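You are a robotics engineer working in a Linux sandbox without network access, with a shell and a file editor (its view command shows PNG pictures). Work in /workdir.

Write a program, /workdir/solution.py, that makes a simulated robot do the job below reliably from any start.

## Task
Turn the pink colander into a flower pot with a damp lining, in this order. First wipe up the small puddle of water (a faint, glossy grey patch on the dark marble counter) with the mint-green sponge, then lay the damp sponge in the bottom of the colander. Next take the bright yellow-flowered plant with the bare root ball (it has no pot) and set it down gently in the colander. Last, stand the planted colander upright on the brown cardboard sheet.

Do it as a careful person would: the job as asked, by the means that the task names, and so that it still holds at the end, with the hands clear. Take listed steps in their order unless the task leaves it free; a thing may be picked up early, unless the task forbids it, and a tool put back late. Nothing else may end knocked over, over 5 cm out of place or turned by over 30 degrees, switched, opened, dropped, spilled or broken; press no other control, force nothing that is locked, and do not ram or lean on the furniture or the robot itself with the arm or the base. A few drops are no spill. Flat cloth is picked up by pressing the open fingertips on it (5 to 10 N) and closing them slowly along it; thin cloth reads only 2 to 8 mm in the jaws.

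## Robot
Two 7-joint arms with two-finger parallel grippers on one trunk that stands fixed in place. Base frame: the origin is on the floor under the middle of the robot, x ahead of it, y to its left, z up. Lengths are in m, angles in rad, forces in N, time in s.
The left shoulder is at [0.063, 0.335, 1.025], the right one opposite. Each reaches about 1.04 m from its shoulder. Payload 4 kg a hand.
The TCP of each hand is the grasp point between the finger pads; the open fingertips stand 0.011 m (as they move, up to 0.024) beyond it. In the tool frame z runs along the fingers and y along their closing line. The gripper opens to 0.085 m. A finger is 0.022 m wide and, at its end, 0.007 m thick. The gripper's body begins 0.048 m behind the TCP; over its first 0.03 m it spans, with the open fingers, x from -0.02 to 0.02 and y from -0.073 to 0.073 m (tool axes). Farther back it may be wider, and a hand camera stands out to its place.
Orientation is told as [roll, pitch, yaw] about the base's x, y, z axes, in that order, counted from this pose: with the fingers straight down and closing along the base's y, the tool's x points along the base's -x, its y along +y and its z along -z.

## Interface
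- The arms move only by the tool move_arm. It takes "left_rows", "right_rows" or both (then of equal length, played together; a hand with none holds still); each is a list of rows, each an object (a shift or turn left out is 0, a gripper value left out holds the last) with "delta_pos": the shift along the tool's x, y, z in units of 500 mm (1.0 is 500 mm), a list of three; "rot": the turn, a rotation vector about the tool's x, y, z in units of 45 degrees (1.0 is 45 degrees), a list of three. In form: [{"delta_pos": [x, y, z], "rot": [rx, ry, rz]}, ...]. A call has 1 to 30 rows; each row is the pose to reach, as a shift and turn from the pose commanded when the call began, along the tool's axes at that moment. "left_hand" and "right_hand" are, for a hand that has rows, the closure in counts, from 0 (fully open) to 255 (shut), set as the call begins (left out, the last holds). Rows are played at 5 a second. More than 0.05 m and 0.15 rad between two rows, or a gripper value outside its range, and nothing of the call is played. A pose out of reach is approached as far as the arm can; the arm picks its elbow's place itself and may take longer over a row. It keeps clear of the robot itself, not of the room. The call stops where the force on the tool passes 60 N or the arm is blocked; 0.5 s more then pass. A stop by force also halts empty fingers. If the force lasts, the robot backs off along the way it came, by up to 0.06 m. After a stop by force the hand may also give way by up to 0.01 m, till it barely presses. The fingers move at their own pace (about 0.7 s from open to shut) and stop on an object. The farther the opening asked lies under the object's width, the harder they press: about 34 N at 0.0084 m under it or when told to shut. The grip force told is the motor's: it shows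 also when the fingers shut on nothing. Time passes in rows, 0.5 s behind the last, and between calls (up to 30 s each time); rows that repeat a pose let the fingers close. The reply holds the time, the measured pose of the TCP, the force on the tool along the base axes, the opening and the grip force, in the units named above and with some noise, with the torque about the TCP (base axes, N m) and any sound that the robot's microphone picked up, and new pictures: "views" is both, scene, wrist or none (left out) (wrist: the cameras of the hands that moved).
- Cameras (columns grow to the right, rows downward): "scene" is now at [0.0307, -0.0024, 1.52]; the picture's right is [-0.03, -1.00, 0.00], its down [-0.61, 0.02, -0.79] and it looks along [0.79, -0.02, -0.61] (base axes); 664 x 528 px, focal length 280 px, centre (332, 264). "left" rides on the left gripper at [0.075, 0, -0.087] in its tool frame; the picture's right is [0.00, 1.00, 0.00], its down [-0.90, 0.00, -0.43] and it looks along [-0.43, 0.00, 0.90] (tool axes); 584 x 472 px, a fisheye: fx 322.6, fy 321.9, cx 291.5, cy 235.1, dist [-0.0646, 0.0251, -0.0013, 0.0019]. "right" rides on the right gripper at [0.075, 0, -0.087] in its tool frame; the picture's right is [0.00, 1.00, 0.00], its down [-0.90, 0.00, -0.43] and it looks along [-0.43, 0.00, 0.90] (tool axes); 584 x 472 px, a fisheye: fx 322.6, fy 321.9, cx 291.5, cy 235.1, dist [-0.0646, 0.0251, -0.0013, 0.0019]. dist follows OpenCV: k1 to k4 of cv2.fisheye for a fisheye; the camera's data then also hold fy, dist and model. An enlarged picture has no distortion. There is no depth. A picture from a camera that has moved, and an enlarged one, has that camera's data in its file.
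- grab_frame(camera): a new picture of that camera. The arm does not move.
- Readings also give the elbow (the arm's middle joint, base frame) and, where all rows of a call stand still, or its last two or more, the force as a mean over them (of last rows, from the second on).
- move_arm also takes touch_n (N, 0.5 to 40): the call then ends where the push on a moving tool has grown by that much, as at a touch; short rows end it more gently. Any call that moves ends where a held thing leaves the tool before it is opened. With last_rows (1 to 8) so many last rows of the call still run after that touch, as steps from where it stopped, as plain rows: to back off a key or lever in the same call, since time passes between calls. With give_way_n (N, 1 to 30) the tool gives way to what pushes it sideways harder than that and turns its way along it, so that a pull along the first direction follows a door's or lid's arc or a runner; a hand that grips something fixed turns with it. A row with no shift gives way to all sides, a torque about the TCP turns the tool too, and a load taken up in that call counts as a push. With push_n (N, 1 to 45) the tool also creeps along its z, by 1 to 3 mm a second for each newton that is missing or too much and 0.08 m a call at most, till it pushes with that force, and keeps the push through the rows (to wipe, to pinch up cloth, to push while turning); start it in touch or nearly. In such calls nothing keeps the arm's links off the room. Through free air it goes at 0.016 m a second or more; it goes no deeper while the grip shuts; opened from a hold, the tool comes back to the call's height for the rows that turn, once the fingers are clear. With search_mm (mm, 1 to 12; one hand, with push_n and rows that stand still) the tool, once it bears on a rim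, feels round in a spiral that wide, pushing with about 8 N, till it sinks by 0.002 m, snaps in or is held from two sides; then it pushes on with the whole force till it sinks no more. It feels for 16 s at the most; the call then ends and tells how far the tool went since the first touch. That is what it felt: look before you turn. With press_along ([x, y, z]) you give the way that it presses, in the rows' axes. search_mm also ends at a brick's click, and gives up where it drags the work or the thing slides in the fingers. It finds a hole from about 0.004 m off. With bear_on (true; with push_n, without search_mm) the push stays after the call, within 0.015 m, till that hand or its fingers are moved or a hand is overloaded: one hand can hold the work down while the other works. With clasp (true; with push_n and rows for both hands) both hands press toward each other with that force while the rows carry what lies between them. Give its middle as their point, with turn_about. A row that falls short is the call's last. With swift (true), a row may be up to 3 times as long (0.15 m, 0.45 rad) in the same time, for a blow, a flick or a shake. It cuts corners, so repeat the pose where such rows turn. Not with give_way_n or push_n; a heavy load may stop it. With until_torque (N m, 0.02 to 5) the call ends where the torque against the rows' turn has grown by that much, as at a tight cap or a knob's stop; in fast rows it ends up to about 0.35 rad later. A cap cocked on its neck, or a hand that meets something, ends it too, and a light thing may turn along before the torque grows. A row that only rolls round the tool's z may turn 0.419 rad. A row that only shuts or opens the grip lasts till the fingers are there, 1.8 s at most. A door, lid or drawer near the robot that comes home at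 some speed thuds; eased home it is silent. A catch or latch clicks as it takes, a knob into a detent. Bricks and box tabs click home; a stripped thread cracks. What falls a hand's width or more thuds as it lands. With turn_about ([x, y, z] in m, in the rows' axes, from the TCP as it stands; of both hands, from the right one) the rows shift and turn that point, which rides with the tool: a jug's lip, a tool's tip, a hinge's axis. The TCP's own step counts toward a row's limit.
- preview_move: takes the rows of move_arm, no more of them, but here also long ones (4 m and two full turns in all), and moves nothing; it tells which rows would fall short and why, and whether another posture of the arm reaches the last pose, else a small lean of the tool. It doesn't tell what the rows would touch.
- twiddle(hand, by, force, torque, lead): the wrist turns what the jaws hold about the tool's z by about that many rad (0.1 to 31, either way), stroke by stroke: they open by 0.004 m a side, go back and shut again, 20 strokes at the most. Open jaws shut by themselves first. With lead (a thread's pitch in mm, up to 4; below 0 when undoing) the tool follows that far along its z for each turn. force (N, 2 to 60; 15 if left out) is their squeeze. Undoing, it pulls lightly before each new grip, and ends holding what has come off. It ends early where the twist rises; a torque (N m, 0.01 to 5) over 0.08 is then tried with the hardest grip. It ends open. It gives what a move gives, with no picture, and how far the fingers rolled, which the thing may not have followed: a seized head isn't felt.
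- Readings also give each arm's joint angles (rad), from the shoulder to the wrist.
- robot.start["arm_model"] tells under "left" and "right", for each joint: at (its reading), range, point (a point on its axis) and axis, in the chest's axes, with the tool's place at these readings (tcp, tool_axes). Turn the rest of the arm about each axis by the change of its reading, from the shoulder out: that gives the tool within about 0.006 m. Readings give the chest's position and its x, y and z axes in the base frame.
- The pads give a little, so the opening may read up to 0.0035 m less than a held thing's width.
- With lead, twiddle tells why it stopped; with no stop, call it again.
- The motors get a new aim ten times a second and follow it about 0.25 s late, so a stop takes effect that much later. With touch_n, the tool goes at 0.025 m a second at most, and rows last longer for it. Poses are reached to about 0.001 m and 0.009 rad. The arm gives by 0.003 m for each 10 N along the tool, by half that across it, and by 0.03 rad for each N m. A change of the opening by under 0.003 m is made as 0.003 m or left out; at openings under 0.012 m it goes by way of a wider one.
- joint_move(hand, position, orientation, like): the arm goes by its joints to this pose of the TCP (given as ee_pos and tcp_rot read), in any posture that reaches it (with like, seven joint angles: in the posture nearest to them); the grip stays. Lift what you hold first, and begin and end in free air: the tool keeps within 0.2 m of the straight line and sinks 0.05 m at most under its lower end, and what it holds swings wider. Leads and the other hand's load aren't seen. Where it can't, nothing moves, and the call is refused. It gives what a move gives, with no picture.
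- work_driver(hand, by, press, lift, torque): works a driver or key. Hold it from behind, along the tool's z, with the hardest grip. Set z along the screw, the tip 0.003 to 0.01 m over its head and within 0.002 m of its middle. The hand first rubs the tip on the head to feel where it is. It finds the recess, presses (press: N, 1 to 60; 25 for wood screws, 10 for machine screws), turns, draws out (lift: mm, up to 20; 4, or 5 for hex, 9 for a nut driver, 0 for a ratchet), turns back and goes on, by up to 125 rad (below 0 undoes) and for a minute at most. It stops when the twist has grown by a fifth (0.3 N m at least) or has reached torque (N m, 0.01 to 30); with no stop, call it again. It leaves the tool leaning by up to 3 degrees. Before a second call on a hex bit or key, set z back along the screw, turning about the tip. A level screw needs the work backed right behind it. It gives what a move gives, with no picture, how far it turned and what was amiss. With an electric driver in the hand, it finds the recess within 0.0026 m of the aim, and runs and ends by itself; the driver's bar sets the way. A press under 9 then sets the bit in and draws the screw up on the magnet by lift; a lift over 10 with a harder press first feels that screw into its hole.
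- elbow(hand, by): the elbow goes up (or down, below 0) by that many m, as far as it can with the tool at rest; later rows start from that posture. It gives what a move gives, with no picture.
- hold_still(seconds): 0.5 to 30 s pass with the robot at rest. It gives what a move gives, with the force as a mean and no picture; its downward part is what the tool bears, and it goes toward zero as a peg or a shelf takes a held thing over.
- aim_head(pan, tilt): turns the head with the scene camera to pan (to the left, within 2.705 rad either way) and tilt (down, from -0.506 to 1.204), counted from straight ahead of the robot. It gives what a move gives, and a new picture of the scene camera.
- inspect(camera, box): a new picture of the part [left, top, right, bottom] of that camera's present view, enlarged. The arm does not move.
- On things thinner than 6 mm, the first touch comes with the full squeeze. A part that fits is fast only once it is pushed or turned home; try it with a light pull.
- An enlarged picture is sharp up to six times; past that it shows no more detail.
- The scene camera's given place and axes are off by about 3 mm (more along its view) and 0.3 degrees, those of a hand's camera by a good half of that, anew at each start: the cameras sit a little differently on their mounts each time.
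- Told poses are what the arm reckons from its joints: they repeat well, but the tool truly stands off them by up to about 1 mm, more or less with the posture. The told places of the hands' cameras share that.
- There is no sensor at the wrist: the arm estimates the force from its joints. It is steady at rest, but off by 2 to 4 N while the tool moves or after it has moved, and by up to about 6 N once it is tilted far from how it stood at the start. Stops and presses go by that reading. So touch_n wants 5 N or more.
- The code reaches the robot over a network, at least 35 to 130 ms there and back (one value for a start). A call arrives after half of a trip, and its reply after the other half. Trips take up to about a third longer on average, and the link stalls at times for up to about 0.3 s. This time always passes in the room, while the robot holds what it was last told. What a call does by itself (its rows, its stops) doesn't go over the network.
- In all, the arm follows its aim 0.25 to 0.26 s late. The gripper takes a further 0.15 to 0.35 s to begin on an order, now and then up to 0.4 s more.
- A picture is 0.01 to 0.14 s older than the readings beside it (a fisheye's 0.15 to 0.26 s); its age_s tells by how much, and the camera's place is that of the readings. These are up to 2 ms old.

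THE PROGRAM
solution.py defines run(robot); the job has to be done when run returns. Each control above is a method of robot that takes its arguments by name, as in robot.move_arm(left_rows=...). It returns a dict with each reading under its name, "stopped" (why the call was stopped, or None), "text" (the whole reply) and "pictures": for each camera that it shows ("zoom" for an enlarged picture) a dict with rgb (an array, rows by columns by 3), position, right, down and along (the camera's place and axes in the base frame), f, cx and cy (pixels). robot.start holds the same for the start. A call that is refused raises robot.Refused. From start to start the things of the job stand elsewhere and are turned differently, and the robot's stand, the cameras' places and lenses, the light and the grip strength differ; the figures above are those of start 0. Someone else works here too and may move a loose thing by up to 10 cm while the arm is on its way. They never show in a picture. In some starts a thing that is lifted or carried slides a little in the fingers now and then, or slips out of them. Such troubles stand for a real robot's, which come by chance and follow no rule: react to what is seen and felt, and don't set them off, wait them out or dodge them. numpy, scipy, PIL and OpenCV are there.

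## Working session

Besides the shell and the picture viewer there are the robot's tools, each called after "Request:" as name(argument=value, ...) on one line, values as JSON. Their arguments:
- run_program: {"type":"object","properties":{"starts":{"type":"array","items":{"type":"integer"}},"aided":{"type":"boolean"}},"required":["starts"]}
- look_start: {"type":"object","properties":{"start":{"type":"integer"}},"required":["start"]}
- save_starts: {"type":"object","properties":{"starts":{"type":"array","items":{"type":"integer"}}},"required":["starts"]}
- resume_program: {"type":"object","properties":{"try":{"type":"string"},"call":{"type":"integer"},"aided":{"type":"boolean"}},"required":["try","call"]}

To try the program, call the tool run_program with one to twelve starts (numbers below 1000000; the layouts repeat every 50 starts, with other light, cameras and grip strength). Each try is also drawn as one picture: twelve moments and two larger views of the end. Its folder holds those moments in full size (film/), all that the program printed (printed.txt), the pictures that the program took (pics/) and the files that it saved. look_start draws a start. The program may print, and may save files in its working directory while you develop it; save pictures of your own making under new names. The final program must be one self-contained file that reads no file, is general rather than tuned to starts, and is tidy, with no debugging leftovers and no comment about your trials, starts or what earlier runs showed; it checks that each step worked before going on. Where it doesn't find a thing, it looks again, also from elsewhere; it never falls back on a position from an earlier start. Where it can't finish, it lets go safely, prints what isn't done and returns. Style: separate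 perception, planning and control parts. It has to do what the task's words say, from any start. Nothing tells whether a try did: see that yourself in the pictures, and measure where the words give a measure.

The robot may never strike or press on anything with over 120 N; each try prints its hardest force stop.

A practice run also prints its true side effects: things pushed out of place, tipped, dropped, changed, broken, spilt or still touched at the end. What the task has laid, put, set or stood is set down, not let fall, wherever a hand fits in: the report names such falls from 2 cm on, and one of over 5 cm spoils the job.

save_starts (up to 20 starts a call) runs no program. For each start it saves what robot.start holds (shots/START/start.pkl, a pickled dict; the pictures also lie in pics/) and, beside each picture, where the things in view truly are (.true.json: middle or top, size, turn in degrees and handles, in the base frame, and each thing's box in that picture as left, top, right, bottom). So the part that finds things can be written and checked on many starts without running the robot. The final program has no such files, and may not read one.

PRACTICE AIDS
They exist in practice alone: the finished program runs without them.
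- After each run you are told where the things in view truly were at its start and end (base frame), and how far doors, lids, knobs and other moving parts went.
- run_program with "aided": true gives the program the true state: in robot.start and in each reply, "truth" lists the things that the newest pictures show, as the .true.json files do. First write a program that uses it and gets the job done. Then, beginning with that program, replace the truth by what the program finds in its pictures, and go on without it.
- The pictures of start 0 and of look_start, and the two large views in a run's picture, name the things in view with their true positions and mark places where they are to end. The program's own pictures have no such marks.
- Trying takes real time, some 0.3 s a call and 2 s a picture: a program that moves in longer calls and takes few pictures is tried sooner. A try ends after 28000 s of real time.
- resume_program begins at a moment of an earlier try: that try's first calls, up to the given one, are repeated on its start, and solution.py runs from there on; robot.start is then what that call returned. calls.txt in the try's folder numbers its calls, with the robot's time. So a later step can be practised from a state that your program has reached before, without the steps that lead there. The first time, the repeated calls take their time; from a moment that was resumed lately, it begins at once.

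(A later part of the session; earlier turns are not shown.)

```bash
cd /workdir/work; cat src/c_plan.py src/d_ctl.py
```

```text
# ------------------------------------------------------------------ planning: the arms

SHOULDER = {'left': np.array([0.06, 0.33, 1.025]), 'right': np.array([0.06, -0.33, 1.025])}
JOINT_SIGNS = {'left': np.array([-1, 1, 1, 1, 1, 1, 1]), 'right': np.array([1, 1, -1, 1, -1, 1, -1])}
OUTWARD = {'left': 1, 'right': -1}
UPPER_ARM, FOREARM, HAND = 0.421, 0.314, 0.31
HALF_TURN = np.diag([-1.0, -1.0, 1.0])
JAW_SPAN = 0.085

# Balls that fill the gripper, its camera and the wrist: x, y, z in the tool frame, and radius.
HAND_SHAPE = np.array([
    [0, 0.048, 0.0, 0.013], [0, -0.048, 0.0, 0.013], [0, 0.054, -0.055, 0.022], [0, -0.054, -0.055, 0.022],
    [0, 0, -0.085, 0.042], [0, 0, -0.135, 0.048], [0, 0, -0.19, 0.047], [0, 0, -0.25, 0.05], [0, 0, -HAND, 0.056],
    [0.079, 0, -0.095, 0.02], [0.055, 0.03, -0.147, 0.02], [0.055, -0.03, -0.147, 0.02], [-0.04, 0, -0.098, 0.014]])

# Obstacles are upright posts: x, y, radius and top. These wide ones are the counter and the room
# that is left to whatever stands on it to either side of the work.
COUNTER_POST = (0.6, 0.0, 9.0, COUNTER)
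SURROUNDINGS = [COUNTER_POST, (0.6, 9.52, 9.0, COUNTER + 0.27), (0.6, -9.64, 9.0, COUNTER + 0.27),
                (0.6, 9.82, 9.0, COUNTER + 0.45), (0.6, -9.82, 9.0, COUNTER + 0.45)]


def limbs(side, angles):
    """Elbow, wrist and tool pose of a posture: seven joint angles, all counted the same way round."""
    upper = turn('ZYZ', angles[:3])
    fore = upper @ turn('y', angles[3])
    axes = fore @ turn('ZYZ', angles[4:]) @ HALF_TURN
    elbow = SHOULDER[side] + UPPER_ARM * upper[:, 2]
    wrist = elbow + FOREARM * fore[:, 2]
    return elbow, wrist, Pose(wrist + HAND * axes[:, 2], axes)


def ball_joint(axes, near):
    """The three angles of the shoulder or the wrist, with the first within a quarter turn of near."""
    first = near + wrap(bearing(axes[:, 2]) - near, np.pi)
    rest = turn('z', -first) @ axes
    return [first, np.arctan2(rest[0, 2], rest[2, 2]), np.arctan2(rest[1, 0], rest[1, 1])]


def posture(side, pose):
    """The posture for a pose that keeps the elbow high and the wrist least wound up."""
    reach = pose.backed(HAND).point - SHOULDER[side]
    span, along = np.clip(np.linalg.norm(reach), 0.15, UPPER_ARM + FOREARM - 1e-4), unit(reach)
    ahead = (span ** 2 + UPPER_ARM ** 2 - FOREARM ** 2) / (2 * span)
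    above = unit(UP - along[2] * along)
    options = []
    for swivel in (0.0, 0.35, -0.35):
        aside = np.cos(swivel) * above + np.sin(swivel) * np.cross(along, above)
        upper = unit(ahead * along + np.sqrt(UPPER_ARM ** 2 - ahead ** 2) * aside)
        fore = unit(span * along - UPPER_ARM * upper)
        hinge = unit(np.cross(upper, fore))
        frame, bend = np.column_stack([np.cross(hinge, upper), hinge, upper]), np.arccos(upper @ fore)
        wrist = ball_joint((frame @ turn('y', bend)).T @ pose.axes @ HALF_TURN, 0.0)
        options.append((abs(swivel) + abs(wrist[0]), np.array([*ball_joint(frame, bearing(along)), bend, *wrist])))
    return best_of(options)


def twist(side, pose):
    """How far the wrist is wound from its middle in that pose."""
    return abs(posture(side, pose)[[4, 6]].sum())


def reach_margin(side, *poses):
    """How far the worst of these poses is from the ends of the arm's joints, roughly in metres."""
    margins = []
    for pose in poses:
        span = np.linalg.norm(pose.backed(HAND).point - SHOULDER[side])
        angles = posture(side, pose)
        margins += [0.725 - span, span - 0.275, 0.15 * (1.98 - abs(angles[5])), 0.1 * (2.6 - abs(angles[6]))]
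    return min(margins)


def distances(side, postures, posts):
    """For each post, the least distance of the hand and the forearm from it in these postures."""
    balls = []
    for angles in postures:
        elbow, wrist, tool = limbs(side, angles)
        balls.append(np.column_stack([tool.point + HAND_SHAPE[:, :3] @ tool.axes.T, HAND_SHAPE[:, 3]]))
        balls.append([[*(wrist + share * (elbow - wrist)), 0.06] for share in (0.3, 0.65, 1.0)])
    balls, posts = np.vstack(balls)[:, None], np.reshape(posts, (-1, 4))
    beside = np.linalg.norm(balls[..., :2] - posts[:, :2], axis=-1) - posts[:, 2]
    over = balls[..., 2] - posts[:, 3]
    outside = np.hypot(np.maximum(beside, 0), np.maximum(over, 0)) + np.minimum(np.maximum(beside, over), 0)
    return (outside - balls[..., 3]).min(0)


def clearance(side, posts, *poses):
    return float(distances(side, [posture(side, pose) for pose in poses], posts).min(initial=1.0))


def colander_posts(colander):
    x, y, floor = colander.place
    top = floor + RIM_HEIGHT + 0.002
    if colander.yaw is None:
        return [(x, y, HANDLE_REACH + 0.008, top)]
    grips = [colander.place + (HANDLE_REACH - 0.014) * level(colander.yaw + half + off)
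             for half in (0, np.pi) for off in (-0.2, 0, 0.2)]
    return [(x, y, RIM_RADIUS, top)] + [(grip[0], grip[1], 0.022, top) for grip in grips]


def plant_posts(plant):
    crown = plant.ball + 0.13 * plant.axis
    return [(*plant.ball[:2], BALL_TOP, plant.ball[2] + BALL_TOP), (*crown[:2], CROWN_RADIUS, crown[2] + 0.07)]


def outstretched(side, direction, radius, z, lean):
    """The hand in front of its shoulder in that direction, leaning the same way."""
    return Pose(at_height(SHOULDER[side] + radius * level(direction), z), hand_axes(direction, lean))


def parked(side):
    return outstretched(side, OUTWARD[side] * np.radians(66), 0.39, 1.28, 0.4)


def plan_route(side, start, goal, posts):
    """Postures that lead from the start posture to the goal's, rising where the direct way is too tight."""
    end = posture(side, goal)
    posts = SURROUNDINGS + posts
    wanted = np.minimum(0.05, distances(side, [start, end], posts) - 0.004)
    shoulder, tuck = np.array([0, -1.0, 0, 0, 0, 0, 0]), np.array([0, -1.0, 0, 0.6, 0, 0, 0])
    detours = [[]] + [[(share, size * way) for share in shares] for size in (0.15, 0.3, 0.5, 0.75)
                      for way in (shoulder, tuck) for shares in ([0.5], [0.1], [0.9], [0.1, 0.9], [0.0, 1.0])]
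    routes = []
    for detour in detours:
        stops = [start] + [start + share * (end - start) + lift for share, lift in detour] + [end]
        legs = list(zip(stops, stops[1:]))
        passed = [angles for a, b in legs for angles in np.linspace(a, b, 2 + int(abs(b - a).max() / 0.1))]
        lack = np.maximum(wanted - distances(side, passed, posts), 0).sum()
        lack += max(max(stop[3] for stop in stops) - 2.45, 0)
        routes.append((lack + 0.001 * sum(abs(b - a).max() + 1 for a, b in legs), legs))
        if not detour and lack == 0:
            break
    return [stop for a, b in best_of(routes) for stop in straight_legs(side, a, b)]


def straight_legs(side, start, end):
    """Halve a turn of the joints until the tool hardly strays from the straight line on any leg."""
    first, middle, last = (limbs(side, angles)[2].point for angles in (start, (start + end) / 2, end))
    if np.linalg.norm(middle - (first + last) / 2) < 0.12 and middle[2] > min(first[2], last[2]) - 0.03:
        return [end]
    return straight_legs(side, start, (start + end) / 2) + straight_legs(side, (start + end) / 2, end)


# ------------------------------------------------------------------ planning: the steps

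SPONGE_GRIP = 0.024             # height of the TCP over the underside of the held sponge
STROKE = 0.055                  # half the length of a wiping stroke

BALL_GRIP = 0.008               # of the TCP over the middle of the held root ball
BALL_SHORT = 0.003              # and short of its axis
PICK_LEAN = np.radians(70)      # any steeper, and the hand camera meets the crown
RELEASE_LEAN = np.radians(58)   # any flatter, and the gripper meets the rim
RELEASE_AHEAD = 0.014           # the plant rights itself toward the hand as the hand leaves
RELEASE_HEIGHT = 0.1095         # any higher, and the wide top of the ball sticks in the open jaws
CARRY_HEIGHT = COUNTER + 0.205

WALL_GRIP, WALL_RADIUS, WALL_LEAN = 0.098, 0.103, np.radians(23)


def plan_lookout(target, eye):
    """Arm and pose, high over the counter, that see the target from another side than that eye does."""
    options = []
    for side in SHOULDER:
        for heading in np.radians(np.arange(-90, 91, 10)):
            pose = Pose(at_height(target - 0.3 * level(heading), 1.28), hand_axes(heading, np.radians(55)))
            if reach_margin(side, pose) > 0.02 and clearance(side, SURROUNDINGS, pose) > 0.05:
                apart = abs(wrap(heading - bearing(target - eye)))
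                options.append((gap(pose.point, parked(side).point) - min(apart, 1.1), (side, pose)))
    return best_of(options)


def plan_sponge_grasp(sponge, posts):
    """Arm and pose that take the sponge across its width from above."""
    options = []
    for side in SHOULDER:
        for heading in (sponge.yaw, sponge.yaw + np.pi):
            for lean in (0.0, 0.3, -0.3):
                pose = Pose(sponge.place + SPONGE_GRIP * UP, hand_axes(heading, lean))
                room = clearance(side, posts, pose, pose.backed(0.05), pose.backed(0.1))
                if reach_margin(side, pose, pose.backed(0.15)) > 0 and room > -0.01:
                    cost = 0.02 * twist(side, pose) + 0.1 * gap(pose.point, SHOULDER[side]) + 0.2 * abs(lean)
                    options.append((cost - 5 * min(room, 0.02), (side, pose)))
    return best_of(options)


def plan_stroke(side, puddle, posts):
    """The two ends of a stroke of the sponge's long side across the puddle, at the counter's height."""
    options = []
    for heading in np.radians(np.arange(-180, 180, 15)):
        middle = Pose(puddle + SPONGE_GRIP * UP, hand_axes(heading))
        for half in (STROKE, 0.6 * STROKE):
            ends = [middle.shifted(sign * half * middle.axes[:, 1]) for sign in (-1, 1)]
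            room = clearance(side, posts, *ends, middle, *(end.backed(0.06) for end in ends))
            if reach_margin(side, *ends, *(end.backed(0.06) for end in ends)) > 0 and room > 0:
                options.append((0.01 * twist(side, middle) - min(room, 0.05) - half, ends))
    return best_of(options)


def release_pose(colander, heading):
    """Where the hand lets the plant go: its ball on the lining, the gripper just clear of the rim."""
    return Pose(colander.place + RELEASE_AHEAD * level(heading) + RELEASE_HEIGHT * UP, hand_axes(heading, RELEASE_LEAN))


def drawn_out(release):
    """Where the open jaws are clear of the ball: drawn back on the level, and steeper for the rim's sake."""
    heading = bearing(release.axes[:, 2])
    return Pose(release.point - 0.022 * level(heading) + 0.002 * UP, hand_axes(heading, RELEASE_LEAN - np.radians(6)))


def plan_release_heading(side, colander, lining_yaw=None):
    """The heading for setting the plant in: along the sponge, so that the ball's edge lands on it."""
    options = []
    for heading in np.radians(np.arange(-110, 111, 3)):
        pose = release_pose(colander, heading)
        margin = reach_margin(side, pose, pose.raised_to(CARRY_HEIGHT), drawn_out(pose).backed(0.13))
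        if margin > 0:
            cost = -min(margin, 0.05) + 0.02 * abs(heading + OUTWARD[side] * np.radians(55))
            if colander.yaw is not None:
                cost += 0.03 * max(0.5 - abs(wrap(heading - colander.yaw, np.pi)), 0)
            if lining_yaw is not None:
                cost += 0.3 * abs(wrap(heading - lining_yaw, np.pi))
            options.append((cost, heading))
    return best_of(options)


def ball_pose(plant, heading):
    """The jaws round the root ball, from the side that would have that heading were the plant upright."""
    tilt = tilt_to(plant.axis)
    return Pose(plant.ball + tilt @ (BALL_GRIP * UP - BALL_SHORT * level(heading)), tilt @ hand_axes(heading, PICK_LEAN))


def plan_plant_grasp(plant, posts):
    """Arm and heading for taking the root ball: from the open side if it stands, from above if it lies."""
    options = []
    standing = plant.tilt < UPRIGHT
    for side in SHOULDER:
        for heading in np.radians(np.arange(10, 101, 3) if standing else np.arange(-180, 180, 5)):
            pose = ball_pose(plant, heading)
            way = [pose, pose.backed(0.06), pose.backed(0.12)]
            margin = reach_margin(side, *way, pose.raised_to(CARRY_HEIGHT if standing else COUNTER + 0.15))
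            room = clearance(side, posts, *way)
            if margin > 0 and room > 0.003:
                awkward = abs(heading - np.radians(45)) if standing else 6 * abs(pose.axes[2, 1]) + pose.axes[2, 2]
                cost = 0.03 * awkward - min(margin, 0.04) - 2 * min(room, 0.06)
                options.append((cost + 0.1 * (side == 'left'), (side, heading)))
    return best_of(options)


def wall_pose(place, heading, roll):
    """The jaws astride the colander's wall, the fingers pointing down along it toward the heading."""
    return Pose(place - WALL_RADIUS * level(heading) + WALL_GRIP * UP, hand_axes(heading, WALL_LEAN, roll))


def plan_set_down(side, goal, roll):
    """The pose that stands the held colander as near the goal as the arm reaches, and how far short it is."""
    heading = bearing(goal - SHOULDER[side])
    for short in np.arange(0, 0.3, 0.003):
        pose = wall_pose(goal - short * level(heading), heading, roll)
        if reach_margin(side, pose, pose.shifted(0.018 * UP)) > 0:
            break
    return pose, short


def plan_colander_grasp(colander, goal):
    """Arm, heading and roll for pinching the wall between the handles."""
    options = []
    for side in SHOULDER:
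        facing = bearing(colander.place - SHOULDER[side])
        for roll in (np.pi / 2, -np.pi / 2):
            _, short = plan_set_down(side, goal, roll)
            for heading in facing + np.radians(np.arange(-75, 76, 3)):
                pose = wall_pose(colander.place, heading, roll)
                margin = reach_margin(side, pose, pose.backed(0.12))
                free = abs(wrap(heading - colander.yaw, np.pi))
                if margin > 0 and free > np.radians(38):
                    cost = (3 * short - min(margin, 0.04) - 0.05 * min(free, np.radians(55))
                            + 0.02 * abs(heading - bearing(goal - SHOULDER[side]))
                            + 0.01 * twist(side, pose) + 0.1 * gap(goal, SHOULDER[side]))
                    options.append((cost, (side, heading, roll)))
    return best_of(options)

# ------------------------------------------------------------------ control

HEAD_TILT = 0.72
TOLD_AXES = np.diag([-1.0, 1.0, -1.0])          # of a tool whose roll, pitch and yaw read zero


class Setback(Exception):
    """A step did not go as planned; it may be tried again after a new look."""


def in_rows(start, goal, step, spin):
    """The poses along a straight line, easing in and out, no farther apart than step and spin."""
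    count = int(max(np.linalg.norm(goal.point - start.point) / step, angle_between(start.axes, goal.axes) / spin)) + 1
    pace = np.ones(count)
    if count > 3:
        pace = np.minimum(np.minimum(np.arange(1, count + 3), np.arange(count + 2, 0, -1)) / 2.5, 1)
    return [start.toward(goal, share) for share in np.cumsum(pace) / pace.sum()]


class Rig:
    """The robot and its latest readings."""

    def __init__(self, robot):
        self.robot = robot
        self.readings = dict(robot.start)
        self.overview = None            # the scene camera's view straight ahead
        self.pan = None

    def call(self, control, **arguments):
        try:
            reply = getattr(self.robot, control)(**arguments)
        except self.robot.Refused as refusal:
            raise Setback(f'{control} was refused: {refusal}')
        self.readings.update(reply)
        return reply

    def pose(self, side):
        return Pose(np.array(self.readings[side + '_ee_pos']), turn('xyz', self.readings[side + '_tcp_rot']) @ TOLD_AXES)

    def opening(self, side):
        return self.readings[side + '_grip_width']

    def look(self, side):
        return View(self.call('grab_frame', camera=side)['pictures'][side])

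    def look_round(self, pan=0.0):
        view = View(self.call('aim_head', pan=pan, tilt=HEAD_TILT)['pictures']['scene'])
        self.pan = pan
        if pan == 0:
            self.overview = view
        return view

    def zoom(self, centre, half):
        if self.pan != 0:
            self.look_round()
        return View(self.call('inspect', camera='scene', box=self.overview.box(centre, half))['pictures']['zoom'])

    def play(self, side, goals, step, spin=0.08, **options):
        """Straight lines through the goals; returns why the robot stopped, or None."""
        poses = [pose for start, goal in zip([self.pose(side), *goals], goals) for pose in in_rows(start, goal, step, spin)]
        for first in range(0, len(poses), 30):
            now = self.pose(side)
            rows = [{'delta_pos': (now.axes.T @ (pose.point - now.point) / 0.5).tolist(),
                     'rot': (Rotation.from_matrix(now.axes.T @ pose.axes).as_rotvec() / (np.pi / 4)).tolist()}
                    for pose in poses[first:first + 30]]
            stopped = self.call('move_arm', **{side + '_rows': rows}, **options)['stopped']
            if stopped:
                return stopped
        return None

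    def expect(self, side, goal, stopped):
        if stopped:
            raise Setback(stopped)
        now = self.pose(side)
        if np.linalg.norm(now.point - goal.point) > 0.012 or angle_between(now.axes, goal.axes) > 0.08:
            raise Setback(f'the {side} hand fell short of {goal.point.round(3)}')

    def move(self, side, *goals, step=0.02, spin=0.08):
        """Straight lines through free air."""
        self.expect(side, goals[-1], self.play(side, goals, step, spin))

    def feel(self, side, *goals, touch=6, step=0.005):
        """Go slowly through the goals until the tool bears on something; tells whether it did."""
        stopped = self.play(side, goals, step, touch_n=touch)
        if stopped and 'as much as was asked' not in stopped:
            raise Setback(stopped)
        return bool(stopped)

    def travel(self, side, goal, posts):
        """Go by the joints to the goal, clear of the posts, and arrive in a good posture."""
        start = np.array(self.readings[side + '_joint angles']) * JOINT_SIGNS[side]
        route = plan_route(side, start, goal, posts)
        for angles, pose in zip(route, [limbs(side, angles)[2] for angles in route[:-1]] + [goal]):
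            reply = self.call('joint_move', hand=side, position=pose.point.tolist(),
                              orientation=Rotation.from_matrix(pose.axes @ TOLD_AXES).as_euler('xyz').tolist(),
                              like=(angles * JOINT_SIGNS[side]).tolist())
            self.expect(side, pose, reply['stopped'])

    def park(self, side, posts):
        if np.linalg.norm(self.pose(side).point - parked(side).point) > 0.02:
            self.travel(side, parked(side), posts)

    def grip(self, side, opening):
        """Move the jaws and wait for them."""
        closure = int(round(255 * (1 - opening / JAW_SPAN)))
        for _ in range(2):
            if not self.call('move_arm', **{side + '_rows': [{'delta_pos': [0, 0, 0]}] * 4, side + '_hand': closure})['stopped']:
                return

    def open(self, side):
        if self.opening(side) < JAW_SPAN - 0.002:
            self.grip(side, JAW_SPAN)
```

```bash
cd /workdir/work; cat src/e_job.py; cat build.sh; cat dev.py; cat ed.py; cat tr.py
```

```text
# ------------------------------------------------------------------ the job

ATTEMPTS = 6
SPONGE_SQUEEZE, BALL_SQUEEZE = 0.052, 0.070     # openings asked of the jaws


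@dataclass
class Load:
    """The hand that holds something, the pose that puts it down again, and how high it is carried."""
    side: str
    origin: Pose
    height: float


class Job:
    """The steps of the job. Each looks before it acts, checks what it did, and raises Setback otherwise."""

    def __init__(self, robot):
        self.rig = Rig(robot)
        self.load = None
        self.puddle = self.colander = self.plant = self.sheet = None
        self.dry = False
        self.lining_yaw = None          # of the sponge, once it lies in the colander
        self.head_error = np.zeros(3)   # of the scene camera at the colander, as a hand's camera shows it

    def next_step(self):
        """Look at the counter and tell which step is due; None once the job is done."""
        self.survey()
        if not self.dry:
            return self.wipe
        if self.lining_yaw is None:
            return self.line
        self.locate_plant()
        if self.plant.tilt > UPRIGHT:
            return self.raise_plant
        if gap(self.plant.ball, self.colander.place) > RIM_RADIUS:
            return self.pot
        self.sheet = self.search('cardboard sheet', find_sheet)
        return self.stand if gap(self.sheet.place, self.colander.place) > 0.05 else None

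    # ---- looking

    def posts(self):
        return (colander_posts(self.colander) if self.colander else []) + (plant_posts(self.plant) if self.plant else [])

    def free_hands(self):
        return [side for side in SHOULDER if self.load is None or side != self.load.side]

    def views(self):
        """Ever more views of the counter: from the head, then from the free hands."""
        for pan in (0.0, 0.45, -0.45):
            yield self.rig.look_round(pan)
        for side in self.free_hands():
            for direction in (0.0, -0.7 * OUTWARD[side]):
                self.rig.travel(side, outstretched(side, direction, 0.5, 1.27, 0.75), self.posts())
                view = self.rig.look(side)
                self.rig.park(side, self.posts())
                yield view

    def search(self, name, finder):
        for view in self.views():
            found = finder(view)
            if found is not None:
                return found
        raise Setback(f'the {name} was not found')

    def survey(self):
        """Clear the view, and find the colander and the plant, which the arms have to go round."""
        for side in self.free_hands():
            self.rig.park(side, self.posts())
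            self.rig.open(side)
        floor = self.colander.place[2] if self.colander else COUNTER
        rough = self.search('colander', lambda view: find_rim(view, floor=floor))
        view = self.rig.zoom(rough + 0.1 * UP, 0.18)
        place = find_rim(view, rough, floor)
        place = rough if place is None else place
        self.colander = Spot(place - self.head_error, find_handles(view, place))
        bloom = find_bloom(self.rig.overview)
        self.plant = None if bloom is None else Plant(bloom - BLOOM_REACH * UP, UP)

    def locate_colander(self, side):
        """The colander's exact place, from a hand over it."""
        expected = self.colander.place
        place = find_rim(self.rig.look(side), expected, expected[2])
        if place is None or gap(place, expected) > 0.022:
            raise Setback('the colander has been moved')
        self.colander.place = place
        return place

    def watch_counter(self, side, point):
        """Two views of a place on the counter, from the head and from that hand."""
        heading = bearing(point - SHOULDER[side]) - 0.35 * OUTWARD[side]
        lookout = Pose(point - 0.2 * level(heading) + 0.17 * UP, hand_axes(heading, np.radians(45)))
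        self.rig.travel(side, lookout, self.posts())
        return [self.rig.zoom(point, 0.17), self.rig.look(side)]

    # ---- the sponge

    def locate_sponge(self, view, near=None):
        """The sponge on the counter or in the colander."""
        inside = find_sponge(view, self.colander.place, COUNTER + LINING_HEIGHT)
        if inside is not None and gap(inside.place, self.colander.place) < 0.07:
            return inside
        return find_sponge(view, near)

    def take_sponge(self):
        rig = self.rig
        sponge = self.search('sponge', self.locate_sponge)
        inside = sponge.place[2] > COUNTER
        plan = plan_sponge_grasp(sponge, [] if inside else self.posts())
        if plan is None:
            raise Setback('no hand can get at the sponge')
        side, grasp = plan
        rig.travel(side, grasp.backed(0.15), self.posts())
        for height in (0.06, 0.03):
            seen = self.locate_sponge(rig.look(side), sponge.place)
            if seen is None or gap(seen.place, sponge.place) > 0.025:
                raise Setback('the sponge is no longer where it was seen')
            grasp = Pose(seen.place + SPONGE_GRIP * UP, turn('z', wrap(seen.yaw - sponge.yaw, np.pi)) @ grasp.axes)
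            sponge = seen
            rig.move(side, grasp.backed(height), step=0.018)
        if rig.feel(side, grasp) and rig.pose(side).point[2] > grasp.point[2] + 0.008:
            raise Setback('the fingers landed on the sponge')
        self.load = Load(side, grasp, grasp.point[2] + 0.14)
        rig.grip(side, SPONGE_SQUEEZE)
        rig.move(side, grasp.shifted((0.14 if inside else 0.04) * UP), step=0.014)
        self.check_sponge()

    def check_sponge(self):
        side = self.load.side
        if not sponge_in_jaws(self.rig.look(side), self.rig.pose(side)):
            self.load = None
            raise Setback('the sponge is not in the hand')

    def wipe(self):
        rig = self.rig
        if self.puddle is None:
            rough = self.search('puddle', lambda view: find_puddle([view]))
            side = min(SHOULDER, key=lambda arm: gap(SHOULDER[arm], rough))
            self.puddle = find_puddle(self.watch_counter(side, rough), rough)
            if self.puddle is None:
                raise Setback('what looked like the puddle does not look wet from nearby')
            rig.park(side, self.posts())
        if self.load is None:
            self.take_sponge()
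        side = self.load.side
        ends = plan_stroke(side, self.puddle, self.posts())
        if ends is None:
            raise Setback('there is no room to wipe')
        across = 0.012 * ends[0].axes[:, 0]
        corners = [ends[0].shifted(across), ends[1].shifted(across), ends[1].shifted(-across), ends[0].shifted(-across)]
        rig.travel(side, corners[0].shifted(0.06 * UP), self.posts())
        rig.move(side, corners[0].shifted(0.025 * UP))
        self.check_sponge()
        if not rig.feel(side, corners[0].shifted(-0.008 * UP), touch=5):
            raise Setback('the sponge did not meet the counter')
        z = rig.pose(side).point[2]
        stopped = rig.play(side, [corner.raised_to(z) for corner in corners[1:]], 0.012, push_n=5)
        if stopped:
            raise Setback(stopped)
        rig.move(side, rig.pose(side).shifted(0.06 * UP), step=0.015)
        self.check_sponge()
        self.puddle = find_puddle(self.watch_counter(side, self.puddle), self.puddle, size=0.014)
        self.dry = self.puddle is None

    def line(self):
        rig = self.rig
        if self.load is None:
            self.take_sponge()
        side = self.load.side
        heading = plan_release_heading('right', self.colander)
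        if heading is None:
            raise Setback('the colander is out of reach')
        above = min((Pose(self.colander.place + 0.2 * UP, hand_axes(heading + half)) for half in (0, np.pi)),
                    key=lambda pose: twist(side, pose))
        rig.travel(side, above, self.posts())
        self.check_sponge()
        expected = self.colander.place
        place = self.locate_colander(side)
        self.head_error = self.head_error + expected - place
        down = Pose(place + (LINING_HEIGHT + SPONGE_GRIP) * UP, above.axes)
        rig.move(side, down.shifted(0.09 * UP), down.shifted(0.02 * UP), step=0.015)
        rig.feel(side, down.shifted(-0.012 * UP), touch=5)
        rig.grip(side, SPONGE_WIDTH + 0.012)
        self.load = None
        rig.move(side, down.shifted(0.04 * UP), down.shifted(0.135 * UP), step=0.02)
        lining = find_sponge(rig.look(side), place, COUNTER + LINING_HEIGHT)
        if lining is None or gap(lining.place, place) > 0.01 or abs(wrap(lining.yaw - heading, np.pi)) > 0.3:
            raise Setback('the sponge does not lie squarely in the bottom of the colander')
        self.lining_yaw = lining.yaw

    # ---- the plant

    def locate_plant(self):
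        rig = self.rig
        near = self.search('plant', lambda view: find_bloom(view, z=COUNTER + 0.15))
        from_head = rig.zoom(near, 0.32)
        plan = plan_lookout(near, from_head.origin)
        if plan is None:
            raise Setback('no hand can get a look at the plant')
        side, lookout = plan
        rig.travel(side, lookout, self.posts())
        plant = find_plant([from_head, rig.look(side)], near, self.colander.place)
        rig.park(side, self.posts())
        if plant is None:
            raise Setback("the plant's root ball was not found")
        standing = plant.tilt < UPRIGHT and gap(plant.ball, self.colander.place) > RIM_RADIUS
        self.plant = resting_plant(plant.ball, np.zeros(2), self.colander.place) if standing else plant

    def take_plant(self):
        rig = self.rig
        plan = plan_plant_grasp(self.plant, colander_posts(self.colander))
        if plan is None:
            raise Setback('no hand can get at the root ball')
        side, heading = plan
        rig.travel(side, ball_pose(self.plant, heading).backed(0.12).shifted(0.03 * UP), self.posts())
        for _ in range(2):
            plant, fit = fit_ball([rig.look(side)], self.plant, 0.024)
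            if fit < 0.4:
                raise Setback('the plant is no longer where it was seen')
            self.plant, grasp = plant, ball_pose(plant, heading)
            low = grasp.shifted(-0.012 * plant.axis)
            rig.move(side, low.backed(0.065))
        rig.move(side, low.shifted(-0.04 * tilt_to(plant.axis) @ level(heading)), low, grasp, step=0.007)
        self.load, self.plant = Load(side, grasp, CARRY_HEIGHT), None
        rig.grip(side, BALL_SQUEEZE)
        rig.move(side, grasp.shifted(0.015 * UP), step=0.005)
        self.check_plant()
        rig.move(side, grasp.raised_to(CARRY_HEIGHT), step=0.016)
        self.check_plant()

    def check_plant(self):
        if self.rig.opening(self.load.side) < BALL_SQUEEZE + 0.003:
            self.load = None
            raise Setback('the plant is not in the hand')

    def raise_plant(self):
        raise Setback('not written')

    def pot(self):
        rig = self.rig
        self.take_plant()
        side = self.load.side
        heading = plan_release_heading(side, self.colander, self.lining_yaw)
        if heading is None:
            raise Setback('the colander is out of reach')
        release = release_pose(self.colander, heading)
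        rig.move(side, Pose(at_height(release.point, CARRY_HEIGHT), hand_axes(heading, PICK_LEAN)), step=0.022, spin=0.05)
        self.check_plant()
        seen = self.colander.place + self.head_error
        if colander_strays(rig.zoom(seen + 0.08 * UP, 0.27), seen):
            raise Setback('the colander has been moved')
        rig.move(side, release.shifted(0.06 * UP), release.shifted(0.016 * UP), step=0.01, spin=0.04)
        self.check_plant()
        rig.feel(side, release)
        rig.grip(side, JAW_SPAN)
        self.load, self.plant = None, resting_plant(self.colander.place, np.zeros(2), self.colander.place)
        clear = drawn_out(rig.pose(side))
        prop = clear.backed(0.032)
        rig.move(side, clear, prop, step=0.006, spin=0.03)
        rig.feel(side, prop.shifted(-0.02 * UP), step=0.002)      # a touch on the rim lets the plant settle against the hand
        rig.call('hold_still', seconds=1.0)
        rig.move(side, prop, clear.backed(0.05), step=0.004)
        rig.move(side, clear.backed(0.13), step=0.012)
        rig.look(side) #DEV
        rig.move(side, clear.backed(0.13).shifted(0.1 * UP - 0.02 * level(heading)))

    # ---- the colander

    def stand(self):
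        rig = self.rig
        if self.colander.yaw is None:
            self.colander.yaw = bearing(self.colander.place - rig.overview.origin)
        plan = plan_colander_grasp(self.colander, self.sheet.place)
        if plan is None:
            raise Setback("no hand can get at the colander's wall")
        side, heading, roll = plan
        grasp = wall_pose(self.colander.place, heading, roll)
        rig.grip(side, 0.045)
        rig.travel(side, grasp.backed(0.12), self.posts())
        grasp = wall_pose(self.locate_colander(side), heading, roll)
        rig.move(side, grasp.backed(0.06), step=0.015)
        if rig.feel(side, grasp):
            raise Setback("the fingers met the colander's rim")
        rig.grip(side, 0.0)
        rig.move(side, grasp.shifted(0.018 * UP), step=0.004)
        down, _ = plan_set_down(side, self.sheet.place, roll)
        rig.move(side, down.shifted(0.016 * UP), step=0.014, spin=0.04)
        rig.feel(side, down.shifted(-0.002 * UP), touch=9)
        rig.grip(side, 0.04)
        rig.move(side, rig.pose(side).backed(0.08), step=0.012)
        self.colander = Spot(self.sheet.place)
        self.plant = resting_plant(self.sheet.place, np.zeros(2), self.sheet.place)

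    def recover(self):
        rig = self.rig
        for side in SHOULDER:
            pose = rig.pose(side)
            if side not in self.free_hands():
                rig.play(side, [pose.raised_to(max(pose.point[2], CARRY_HEIGHT))], 0.015)
            elif pose.point[2] < CARRY_HEIGHT:
                rig.play(side, [pose.backed(0.1)], 0.015)


def run(robot):
    job = Job(robot)
    for _ in range(8):
        try:
            step = job.next_step()
            if step is None:
                print('done')
                return
            step()
        except Setback as setback:
            print(f'{setback}')
            return
#!/bin/sh
cd /workdir/work && cat src/a_head.py src/b_see.py src/c_plan.py src/d_ctl.py src/e_job.py "$@" > ../solution.py && python -c "import ast;ast.parse(open('../solution.py').read())" && wc -l ../solution.py


# dev only
import json as _json, sys as _sys
class _Spy:
    def __init__(s, robot):
        s.__dict__.update(_r=robot, log=[], truth={t['name']: t for t in robot.start.get('truth', [])}, tag='', n=0, trace=open('trace.txt', 'w'))
    def __getattr__(s, k):
        f = getattr(s._r, k)
        if not callable(f) or k == 'Refused':
            return f
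        def call(**kw):
            fr = _sys._getframe(1); names = []
            while fr:
                if isinstance(fr.f_locals.get('self'), Job): names.append(fr.f_code.co_name)
                fr = fr.f_back
            s.tag = '.'.join(names[::-1]).replace('next_step.', '')
            s.n += 1
            try: r = f(**kw)
            except s._r.Refused as e:
                print(s.n, s.tag, k, 'REFUSED', e, kw, file=s.trace, flush=True); raise
            for t in r.get('truth', []):
                s.truth[t['name']] = t
            o = [s.n, r.get('t'), s.tag, k]
            for h in ('left', 'right'):
                if h + '_rows' in kw or kw.get('hand') == h:
                    o += [h[0], r.get(h + '_ee_pos'), 'F', r.get(h + '_wrist_force'), 'w', r.get(h + '_grip_width'), 'g', r.get(h + '_gripper_force'), 'q', np.round(r.get(h + '_joint angles', 0), 1).tolist()]
            if k in ('move_arm', 'joint_move'):
                o += ['|'] + [f"{n[:2]}{t['centre']} {t.get('yaw', '')} t{t.get('tilt', '')}" for n, t in s.truth.items() if n in {'survey': [], 'wipe': ['mint sponge'], 'line': ['mint sponge', 'colander']}.get(s.tag.split('.')[0], ['colander', 'yellow kalanchoe'])]
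            if r.get('stopped'): o += ['STOP', r['stopped'][:90]]
            if 'sound' in str(list(r)): o += [v for kk, v in r.items() if 'sound' in kk]
            print(*o, file=s.trace, flush=True)
            for cam, p in (r.get('pictures') or {}).items():
                s.log.append(dict(cam=cam, of=kw.get('camera', cam), tag=s.tag, n=s.n, t=r.get('t'), pos=[float(x) for x in p['position']], f=float(p['f']), truth=dict(s.truth),
                                  state={k: v for k, v in r.items() if k.endswith(('ee_pos', 'tcp_rot', 'grip_width'))}))
            if r.get('pictures'):
                _json.dump(s.log, open('piclog.json', 'w'))
            return r
        return call
_run = run
def run(robot):
    global SPY
    SPY = _Spy(robot)
    _run(SPY)
    T = SPY.truth
    if T: print('END', *[f"{n[:3]}{T[n]['centre']} t{T[n].get('tilt')}" for n in ('mint sponge', 'colander', 'yellow kalanchoe')])
def sub(f,a,b):
    s=open('/workdir/work/src/'+f).read(); assert s.count(a)==1,(f,a,s.count(a)); open('/workdir/work/src/'+f,'w').write(s.replace(a,b))
def between(f,a,b,new):
    s=open('/workdir/work/src/'+f).read(); assert s.count(a)==1,(f,a,s.count(a)); i=s.index(a); j=s.index(b,i+1) if b else len(s); open('/workdir/work/src/'+f,'w').write(s[:i]+new+s[j:])
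import sys,glob,re
# tr.py run start from to
d=glob.glob(f'/workdir/runs/{sys.argv[1]}_start{sys.argv[2]}')[0]
a=int(sys.argv[3]);b=int(sys.argv[4]) if len(sys.argv)>4 else 999
for l in open(d+'/trace.txt'):
    n=int(l.split()[0])
    if a<=n<=b and ('move_arm' in l or 'joint_move' in l or 'elbow' in l):
        l=l.replace('move_arm ','').replace(', ',' ').replace('0.','.').replace('.0 ',' ')
        l=re.sub(r'stopped in row (\d+) \(\w+ hand\):',r'r\1',l)
        print(l.strip()[:250])
```

```bash
cd /workdir; python work/tr.py 031 11 45 80; echo; python work/tr.py 031 12 45 80
```

```text
45 89.2 survey joint_move r [.5253 -.4042 1.2067] F [-2.1  -1.6] w .0762 g .1 q [-.2 .3  1.1  1.6 .1] |
46 92.5 survey joint_move r [.2183 -.6861 1.2804] F [-1.8 -.6 -1.6] w .0762 g  q [-1.2 -.1  1.2 - 1.6 .0] |
47 94.1 survey r [.2184 -.6862 1.2804] F [-1.9 -.7 -1.8] w .0851 g  q [-1.2 -.1  1.2 - 1.6 .0] |
52 99.6 locate_plant joint_move r [.5928 -.3543 1.258] F [-1.5 .2 -1.4] w .0851 g .1 q [-.5 .2 -.3 1.1 -.2 1.3 .5] | co[.419 .065 .976] 91 t0 ye[.414 .423 1.023] 68 t0
53 102.3 locate_plant joint_move r [.4575 .1841 1.28] F [-1.7 -.4 -.5] w .0851 g .1 q [.2 .5 -.7 1 -.4 1.1 .9] | co[.419 .065 .976] 91 t0 ye[.414 .423 1.023] 68 t0
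55 105.4 locate_plant joint_move r [.5958 -.3551 1.2553] F [-1.6 .8 -1.4] w .0851 g  q [-.4 .2 -.3 1.1 -.2 1.3 .5] | co[.419 .065 .976] 91 t0 ye[.414 .423 1.023] 68 t0
56 108.2 locate_plant joint_move r [.2184 -.6866 1.2802] F [-2.8 .2 -1.4] w .0851 g .1 q [-1.2 -.1 - 1.2 - 1.6 .0] | co[.419 .065 .976] 91 t0 ye[.414 .423 1.023] 68 t0
57 112.2 pot.take_plant joint_move r [.6066 -.2352 1.3263] F [-.7 -.5 -1.4] w .0851 g .1 q [-.1 -.1 -.1 1.6 -.6 .5 .4] | co[.419 .065 .976] 91 t0 ye[.414 .423 1.023] 68 t0
58 116.1 pot.take_plant joint_move r [.3751 .1009 1.3062] F [-1.7 .1 .0] w .0851 g  q [1.1 -.1 -.1 2.1 -1.1 -.5 .7] | co[.419 .065 .976] 91 t0 ye[.414 .423 1.023] 68 t0
59 118.9 pot.take_plant joint_move r [.3334 .3501 1.0239] F [-.9  -1.5] w .0851 g  q [1.5 .7 - 1.6 -1.2 -.8 .8] | co[.419 .065 .976] 91 t0 ye[.414 .423 1.023] 68 t0
61 121 pot.take_plant r [.3784 .3771 .9632] F [-1.9 .6 -1.3] w .0851 g .1 q [1.4 .9  1.6 -1.1 -.7 .7] | co[.419 .065 .976] 91 t0 ye[.414 .423 1.023] 68 t0
63 121.9 pot.take_plant r [.3786 .3764 .9634] F [-2.8 -.7 -1.9] w .0851 g .1 q [1.4 .9  1.5 -1.1 -.7 .7] | co[.419 .065 .976] 91 t0 ye[.414 .423 1.023] 68 t0
64 125.9 pot.take_plant r [.4259 .4152 .9526] F [-1.5 -1.6 -.3] w .0851 g .1 q [1.3 .9  1.4 -1.1 -.6 .8] | co[.419 .065 .976] 91 t0 ye[.414 .423 1.023] 68 t0
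65 127.6 pot.take_plant r [.4255 .4153 .9528] F [-1.6 -1.1 .0] w .0803 g 22 q [1.3 .9  1.4 -1.1 -.6 .8] | co[.419 .065 .976] 91 t0 ye[.415 .423 1.023] 67 t0
66 129.4 pot.take_plant r [.4254 .4151 .9679] F [-1.6 -.7 -4.8] w .0803 g 22.3 q [1.3 .9  1.4 -1.2 -.6 .8] | co[.419 .065 .976] 91 t0 ye[.415 .422 1.038] 67 t0
67 132.3 pot.take_plant r [.4261 .4152 1.1152] F [-1.5 .1 -4.5] w .0803 g 22.4 q [1.3 .7 - 1.2 -1.6 -.6 1.4] | co[.419 .065 .976] 91 t0 ye[.415 .423 1.185] 67 t0
68 137.1 pot r [.4253 .0767 1.1166] F [-1.2 1.8 -4.1] w .0784 g 22.3 q [.2 .1 -.5 2.2 .4 -.4 -.3] | co[.419 .065 .976] 91 t0 ye[.417 .088 1.193] 82 t7
70 14.7 pot r [.4233 .0758 1.0351] F [-1.8 -.2 -2.9] w .0784 g 22.1 q [.4 .2 -.4 2.2 .4 -.3 -.2] | co[.419 .065 .976] 91 t0 ye[.424 .1 1.109] 83 t19
71 142.5 pot r [.4253 .0777 1.0203] F [-1.6 1 -.3] w .0784 g 21.5 q [.4 .3 -.4 2.2 .3 -.3 -.1] | co[.418 .064 .977] 91 t1 ye[.426 .102 1.093] 83 t19
72 144.2 pot r [.4253 .0777 1.0207] F [-.4 2.3 1.4] w .0851 g  q [.4 .3 -.4 2.2 .3 -.3 -.1] | co[.418 .064 .976] 91 t0 ye[.437 .137 1.072] 94 t42
73 147.6 pot r [.3975 .0377 1.0411] F [-2 .6 -.6] w .0851 g  q [-.1 .1 -.9 2.2 .8 -.1 -.6] | co[.414 .056 .976] 9 t0 ye[.416 .147 1.059] 62 t48
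74 15.1 pot r [.3975 .039 1.0286] F [-1.7 -1.5 .3] w .0851 g  q [- .2 -.8 2.2 .7 -.1 -.5] | co[.414 .056 .976] 9 t0 ye[.416 .147 1.059] 62 t48 STOP r10 the force on the tool changed by as much as was asked; the
76 154.8 pot r [.3907 .0268 1.0539] F [-2.7 -.4 .3] w .0851 g .1 q [-.6 .2 -1.4 2.2 .9 - -.6] | co[.414 .056 .976] 9 t0 ye[.416 .147 1.059] 62 t48
77 157.1 pot r [.3533 -.0237 1.1027] F [-1.4 -.4 -.3] w .0851 g  q [-1.2 .4 -2.2 2.2 .9 .3 -.6] | co[.414 .056 .976] 9 t0 ye[.416 .147 1.059] 62 t48
79 159.3 pot r [.3435 -.0405 1.2027] F [-2.7 -.9 -1.5] w .0851 g  q [-1.2 .6 -2.4 2 .8 .8 -.5] | co[.414 .056 .976] 9 t0 ye[.416 .147 1.059] 62 t48
80 163.1 survey joint_move r [.4537 -.3837 1.088] F [-1.5 1.4 -1.1] w .0851 g .1 q [-1.1 .1 -1.3 1.8 .5 1.1 -.3] |

46 9.8 survey joint_move r [.5112 -.4171 1.2043] F [-.8 1.7 -.1] w .0765 g  q [-.2 .2  1.1  1.6 .2] |
47 94 survey joint_move r [.2179 -.6863 1.28] F [ -.7 -.9] w .0765 g  q [-1.1 -.1  1.2 - 1.6 .0] |
48 95.6 survey r [.2181 -.6862 1.2802] F [.1 -1.2 -1.2] w .0853 g .1 q [-1.1 -.1  1.2 - 1.6 .0] |
53 101.4 locate_plant joint_move r [.6015 -.3928 1.2763] F [-.5 .4 -.8] w .0853 g .1 q [-.3 .3  1 -.4 1.5 .5] | co[.428 .026 .976] 77 t0 ye[.507 .42 1.023] -108 t0
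54 104.3 locate_plant joint_move r [.5469 .1541 1.2802] F [-.1 3.2 -.2] w .0853 g  q [.4 .6 - .7 -.8 1.4 1.1] | co[.428 .026 .976] 77 t0 ye[.507 .42 1.023] -108 t0
56 107.9 locate_plant joint_move r [.6017 -.3953 1.2764] F [.4 1.2 -.4] w .0853 g .1 q [-.4 .3 - 1 -.4 1.5 .5] | co[.428 .026 .976] 77 t0 ye[.507 .42 1.023] -108 t0
57 111.4 locate_plant joint_move r [.2192 -.6862 1.2801] F [-.8 -2.2 .2] w .0853 g .1 q [-1 -.1 .2 1.2  1.6 -.0] | co[.428 .026 .976] 77 t0 ye[.507 .42 1.023] -108 t0
58 115.2 pot.take_plant joint_move r [.6451 -.2775 1.2738] F [.4 1.9 1.2] w .0853 g  q [-   1.6 -.4 .6 .3] | co[.428 .026 .976] 77 t0 ye[.507 .42 1.023] -108 t0
59 119.6 pot.take_plant joint_move r [.4472 .1644 1.2486] F [-.3 2 -.6] w .0853 g .1 q [1 .1 -.1 1.9 -.9 -.4 .6] | co[.428 .026 .976] 77 t0 ye[.507 .42 1.023] -108 t0
60 121.9 pot.take_plant joint_move r [.4038 .3449 1.0237] F [.6 1.3 -1.4] w .0853 g  q [1.3 .7 - 1.6 -1 -.6 .7] | co[.428 .026 .976] 77 t0 ye[.507 .42 1.023] -108 t0
62 124.1 pot.take_plant r [.4478 .381 .9639] F [.8 2.2 -.1] w .0853 g .1 q [1.2 .9 - 1.5 -.9 -.6 .6] | co[.428 .026 .976] 77 t0 ye[.507 .42 1.023] -108 t0
64 125.2 pot.take_plant r [.4492 .3819 .9627] F [.1 2 .2] w .0853 g .1 q [1.2 .9 - 1.5 -.9 -.6 .6] | co[.428 .026 .976] 77 t0 ye[.507 .42 1.023] -108 t0
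65 129.2 pot.take_plant r [.4942 .4223 .9541] F [-.3 1.4 .2] w .0853 g .1 q [1.2 1  1.3 -1 -.5 .7] | co[.428 .026 .976] 77 t0 ye[.509 .421 1.023] -108 t1
66 131 pot.take_plant r [.494 .4223 .9543] F [-.7 .6 .3] w .0816 g 33.1 q [1.2 1  1.3 -1 -.5 .7] | co[.428 .026 .976] 77 t0 ye[.51 .42 1.023] -108 t1
67 132.2 pot.take_plant r [.4944 .4234 .9669] F [2.1 3.9 -3.8] w .0816 g 33.2 q [1.2 1 .1 1.2 -1 -.5 .8] | co[.428 .026 .976] 77 t0 ye[.511 .421 1.035] -108 t1
68 135.3 pot.take_plant r [.4943 .4236 1.1158] F [2 1.6 -3.8] w .083 g 32.8 q [1.2 .8 - 1.1 -1.7 -.4 1.6] | co[.428 .026 .976] 77 t0 ye[.523 .429 1.173] -109 t19
69 14 pot r [.4352 .039 1.1159] F [.3 3.2 -3.1] w .083 g 32.4 q [-.7 .5 -1.5 2.2 .5 -.2 .1] | co[.428 .026 .976] 77 t0 ye[.46 .054 1.173] -87 t19
71 143.7 pot r [.4342 .0397 1.0351] F [1 2.4 -3.6] w .0819 g 32.4 q [-.4 .5 -1.2 2.2 .5 -.2 .1] | co[.428 .026 .976] 77 t0 ye[.464 .068 1.089] -85 t30
72 145.6 pot r [.4348 .0395 1.02] F [.9 1.7 -.2] w .0819 g 33 q [-.4 .5 -1.1 2.2 .4 -.2 .1] | co[.428 .026 .976] 77 t0 ye[.464 .068 1.073] -85 t31
73 147.4 pot r [.4349 .0395 1.02] F [-.2 2.4 -1.2] w .0853 g  q [-.4 .5 -1.1 2.2 .4 -.2 .1] | co[.428 .026 .976] 77 t0 ye[.482 .094 1.055] -8 t50
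74 15.8 pot r [.414 -.0029 1.041] F [1 1 .2] w .0853 g .1 q [-.7 .5 -1.5 2.2 .5 .1 .1] | co[.427 .023 .976] 77 t0 ye[.48 .092 1.055] -81 t51
75 153.8 pot r [.4134 -.003 1.0222] F [-.5 1.8 1.7] w .0853 g .1 q [-.6 .5 -1.4 2.2 .5 - .1] | co[.427 .023 .976] 77 t0 ye[.48 .092 1.055] -81 t51
77 158.9 pot r [.4079 -.0153 1.0525] F [.8 1.8 -1.7] w .0853 g .1 q [-.8 .5 -1.6 2.2 .4 .1 .1] | co[.427 .023 .976] 77 t0 ye[.48 .092 1.055] -8 t51
78 161.3 pot r [.3795 -.0721 1.1019] F [1.5 2.1 -.3] w .0853 g  q [-1.2 .6 -2 2.2 .4 .4 .2] | co[.427 .023 .976] 77 t0 ye[.48 .092 1.055] -8 t51
80 163.7 pot r [.3708 -.0901 1.2018] F [.8 1.6 -.5] w .0853 g .1 q [-1.3 .6 -2.3 1.9 .4 .8 .1] | co[.427 .023 .976] 77 t0 ye[.48 .092 1.055] -8 t51
```

```bash
cd /workdir/work; cat data.py see.py m.py st.py rel.sh; ls; ls ../runs | tail -50
```

```text
import glob,json,os,sys,numpy as np,cv2
sys.path.insert(0,'/workdir/work')
from geo import load
def pics(d,tag=None,cam=None):
    f=[x for x in glob.glob(d+'/**/piclog.json',recursive=True)]
    if not f: return []
    L=json.load(open(f[0]));out=[];F=sorted(glob.glob(d+'/pics/*.json'));F=[x for x in F if '.true' not in x]
    J=[json.load(open(x)) for x in F];used=set()
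    for e in L[::-1]:
        for i in range(len(F)-1,-1,-1):
            if i not in used and F[i].endswith('_'+e['cam']+'.json') and abs(J[i]['f']-e['f'])<.2 and np.allclose(J[i]['position'],e['pos'],atol=2e-4):
                used.add(i);e['file']=F[i][:-5]+'.png';break
    for e in L:
        if 'file' in e and (tag is None or e['tag']==tag or (tag.endswith('*') and e['tag'].startswith(tag[:-1]))) and (cam is None or e['cam']==cam):
            p=load(e['file']);p.update(truth=e['truth'],tag=e['tag'],state=e['state'],file=e['file'],run=os.path.basename(d),cam=e['cam']);out.append(p)
    return out
def allpics(pat,tag=None,cam=None):
    out=[]
    for q in pat.split(','):
        for d in sorted(glob.glob(f'/workdir/runs/{q}*')): out+=pics(d,tag,cam)
    return out
def sheet(ims,n,w,names=None,path='/workdir/work/a.png'):
    L=[]
    h=int(w*ims[0].shape[0]/ims[0].shape[1])
    for i,im in enumerate(ims):
        im=np.ascontiguousarray(im)
        if im.ndim==2: im=np.dstack([im]*3)
        im=cv2.resize(im[...,::-1].astype(np.uint8),(w,h),interpolation=cv2.INTER_AREA)
        if names: cv2.putText(im,str(names[i]),(4,14),0,.45,(0,0,255),1)
        L.append(im)
    while len(L)%n:L.append(L[0]*0)
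    cv2.imwrite(path,np.vstack([np.hstack(L[i:i+n]) for i in range(0,len(L),n)]))
exec(''.join(open('/workdir/work/src/'+f).read() for f in('a_head.py','b_see.py','c_plan.py')))
import cv2,numpy as np,glob,sys,os
# m.py rundir|last cols width names...
d=sys.argv[1]
if d=='last': d=sorted(glob.glob('/workdir/runs/*'))[-1]
elif not os.path.isdir(d): d=sorted(glob.glob(f'/workdir/runs/{d}*'))[-1]
n=int(sys.argv[2]);w=int(sys.argv[3]);L=[]
for a in sys.argv[4:]:
    for f in sorted(glob.glob(f'{d}/pics/{a}*.png') or glob.glob(f'{d}/{a}*.png') or glob.glob(f'{d}/{a}*.jpg')):
        im=cv2.resize(cv2.imread(f),(w,int(w*.8)),interpolation=cv2.INTER_AREA);cv2.putText(im,os.path.basename(f)[:-4],(4,16),0,.55,(0,0,255),2);L.append(im)
while len(L)%n:L.append(L[0]*0)
cv2.imwrite('/workdir/work/a.png',np.vstack([np.hstack(L[i:i+n]) for i in range(0,len(L),n)]))
import json,glob,sys,numpy as np
# plant and sponge state along the sponge's long axis
def state(T):
    C=np.array(T['mint sponge']['corners']);co=np.array(T['colander']['centre']);p=T['yellow kalanchoe']
    e=sorted([(C[1]+C[2]-C[0]-C[3])/2,(C[2]+C[3]-C[0]-C[1])/2],key=np.linalg.norm)
    u=e[1]/np.linalg.norm(e[1]);w=e[0]/np.linalg.norm(e[0])
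    if u[:2]@[.57,.82]<0:u=-u
    if np.cross(u,w)[2]<0:w=-w
    m=C.mean(0);y=np.radians(p['yaw']);ax=np.array(p['centre'])+[.015*np.sin(y),-.015*np.cos(y),0]
    U=u*[1,1,0];W=w*[1,1,0]
    return f"sp off {(m-co)@U*1e3:.0f},{(m-co)@W*1e3:.0f} z{(m[2]-co[2]+.976):.3f} tilt {-np.degrees(u[2]):.0f},{-np.degrees(w[2]):.0f} | pl mid {(ax-co)@U*1e3:.0f},{(ax-co)@W*1e3:.0f} z{p['centre'][2]-co[2]+.976:.3f} t{p['tilt']} rel{(np.degrees(np.arctan2(u[1],u[0]))-p['yaw'])%360:.0f}"
if __name__=='__main__':
  for d in sorted(sum([glob.glob(f'/workdir/runs/{a}*') for a in sys.argv[1:]],[])):
    last=None
    for e in json.load(open(d+'/piclog.json')):
        T=e['truth']
        if e['tag'].split('.')[0] not in('wipe',) and 'yellow kalanchoe' in T and 'mint sponge' in T and np.linalg.norm(np.subtract(T['mint sponge']['centre'],T['colander']['centre']))<.05:
            s=state(T)
            if np.linalg.norm(np.subtract(T['yellow kalanchoe']['centre'],T['colander']['centre']))>.15: s=s.split('|')[0]
            if s!=last: print(d[-10:],e['n'],s)
            last=s
#!/bin/sh
# tilt of the plant over the release and the stand step
for d in /workdir/runs/$1*; do echo ${d##*_} $(grep -E ' (pot|stand) move_arm' $d/trace.txt | sed -E 's/.* (pot|stand) move_arm . \[[^]]*, ([0-9.]+)\] F.* w ([0-9.]+) .*ye.*, ([0-9.]+)\] [-0-9.]+ t([0-9]+)( STOP)?.*/\2 w\3 z\4 t\5\6 |/' | sed -E 's/w0\.0/w/; s/z1\./z/; s/^1\.//' | tail -n +3); done
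a.png
a.py
aid.py
b.png
build.sh
data.py
dev.py
e1.py
e2.py
e3.py
e4.py
e5.py
ed.py
geo.py
kin.py
lib0.py
m.py
m0.png
m12.png
m18.png
m24.png
m6.png
mont.py
rel.sh
see.py
src
src_023
src_old
st.py
stf.py
t1.py
t2.py
t3.py
t_plan.py
t_see.py
tr.py
x1.py
x2.py
x3.py
x4.py
x5.py
019_start1
019_start11
019_start12
019_start2
019_start3
019_start4
019_start5
019_start6
019_start7
019_start8
019_start9
020_start1
020_start5
021_start0
021_start1
021_start2
021_start3
021_start4
021_start5
021_start6
021_start7
022_start6
023_start0
023_start4
023_start6
024_start0
024_start1
024_start2
024_start4
024_start5
024_start6
025_start0
026_start1
027_start0
027_start1
027_start2
027_start4
027_start5
027_start6
027_start7
027_start8
028_start8
029_start6
030_start5
031_start11
031_start12
031_start5
031_start6
031_start8
031_start9
```

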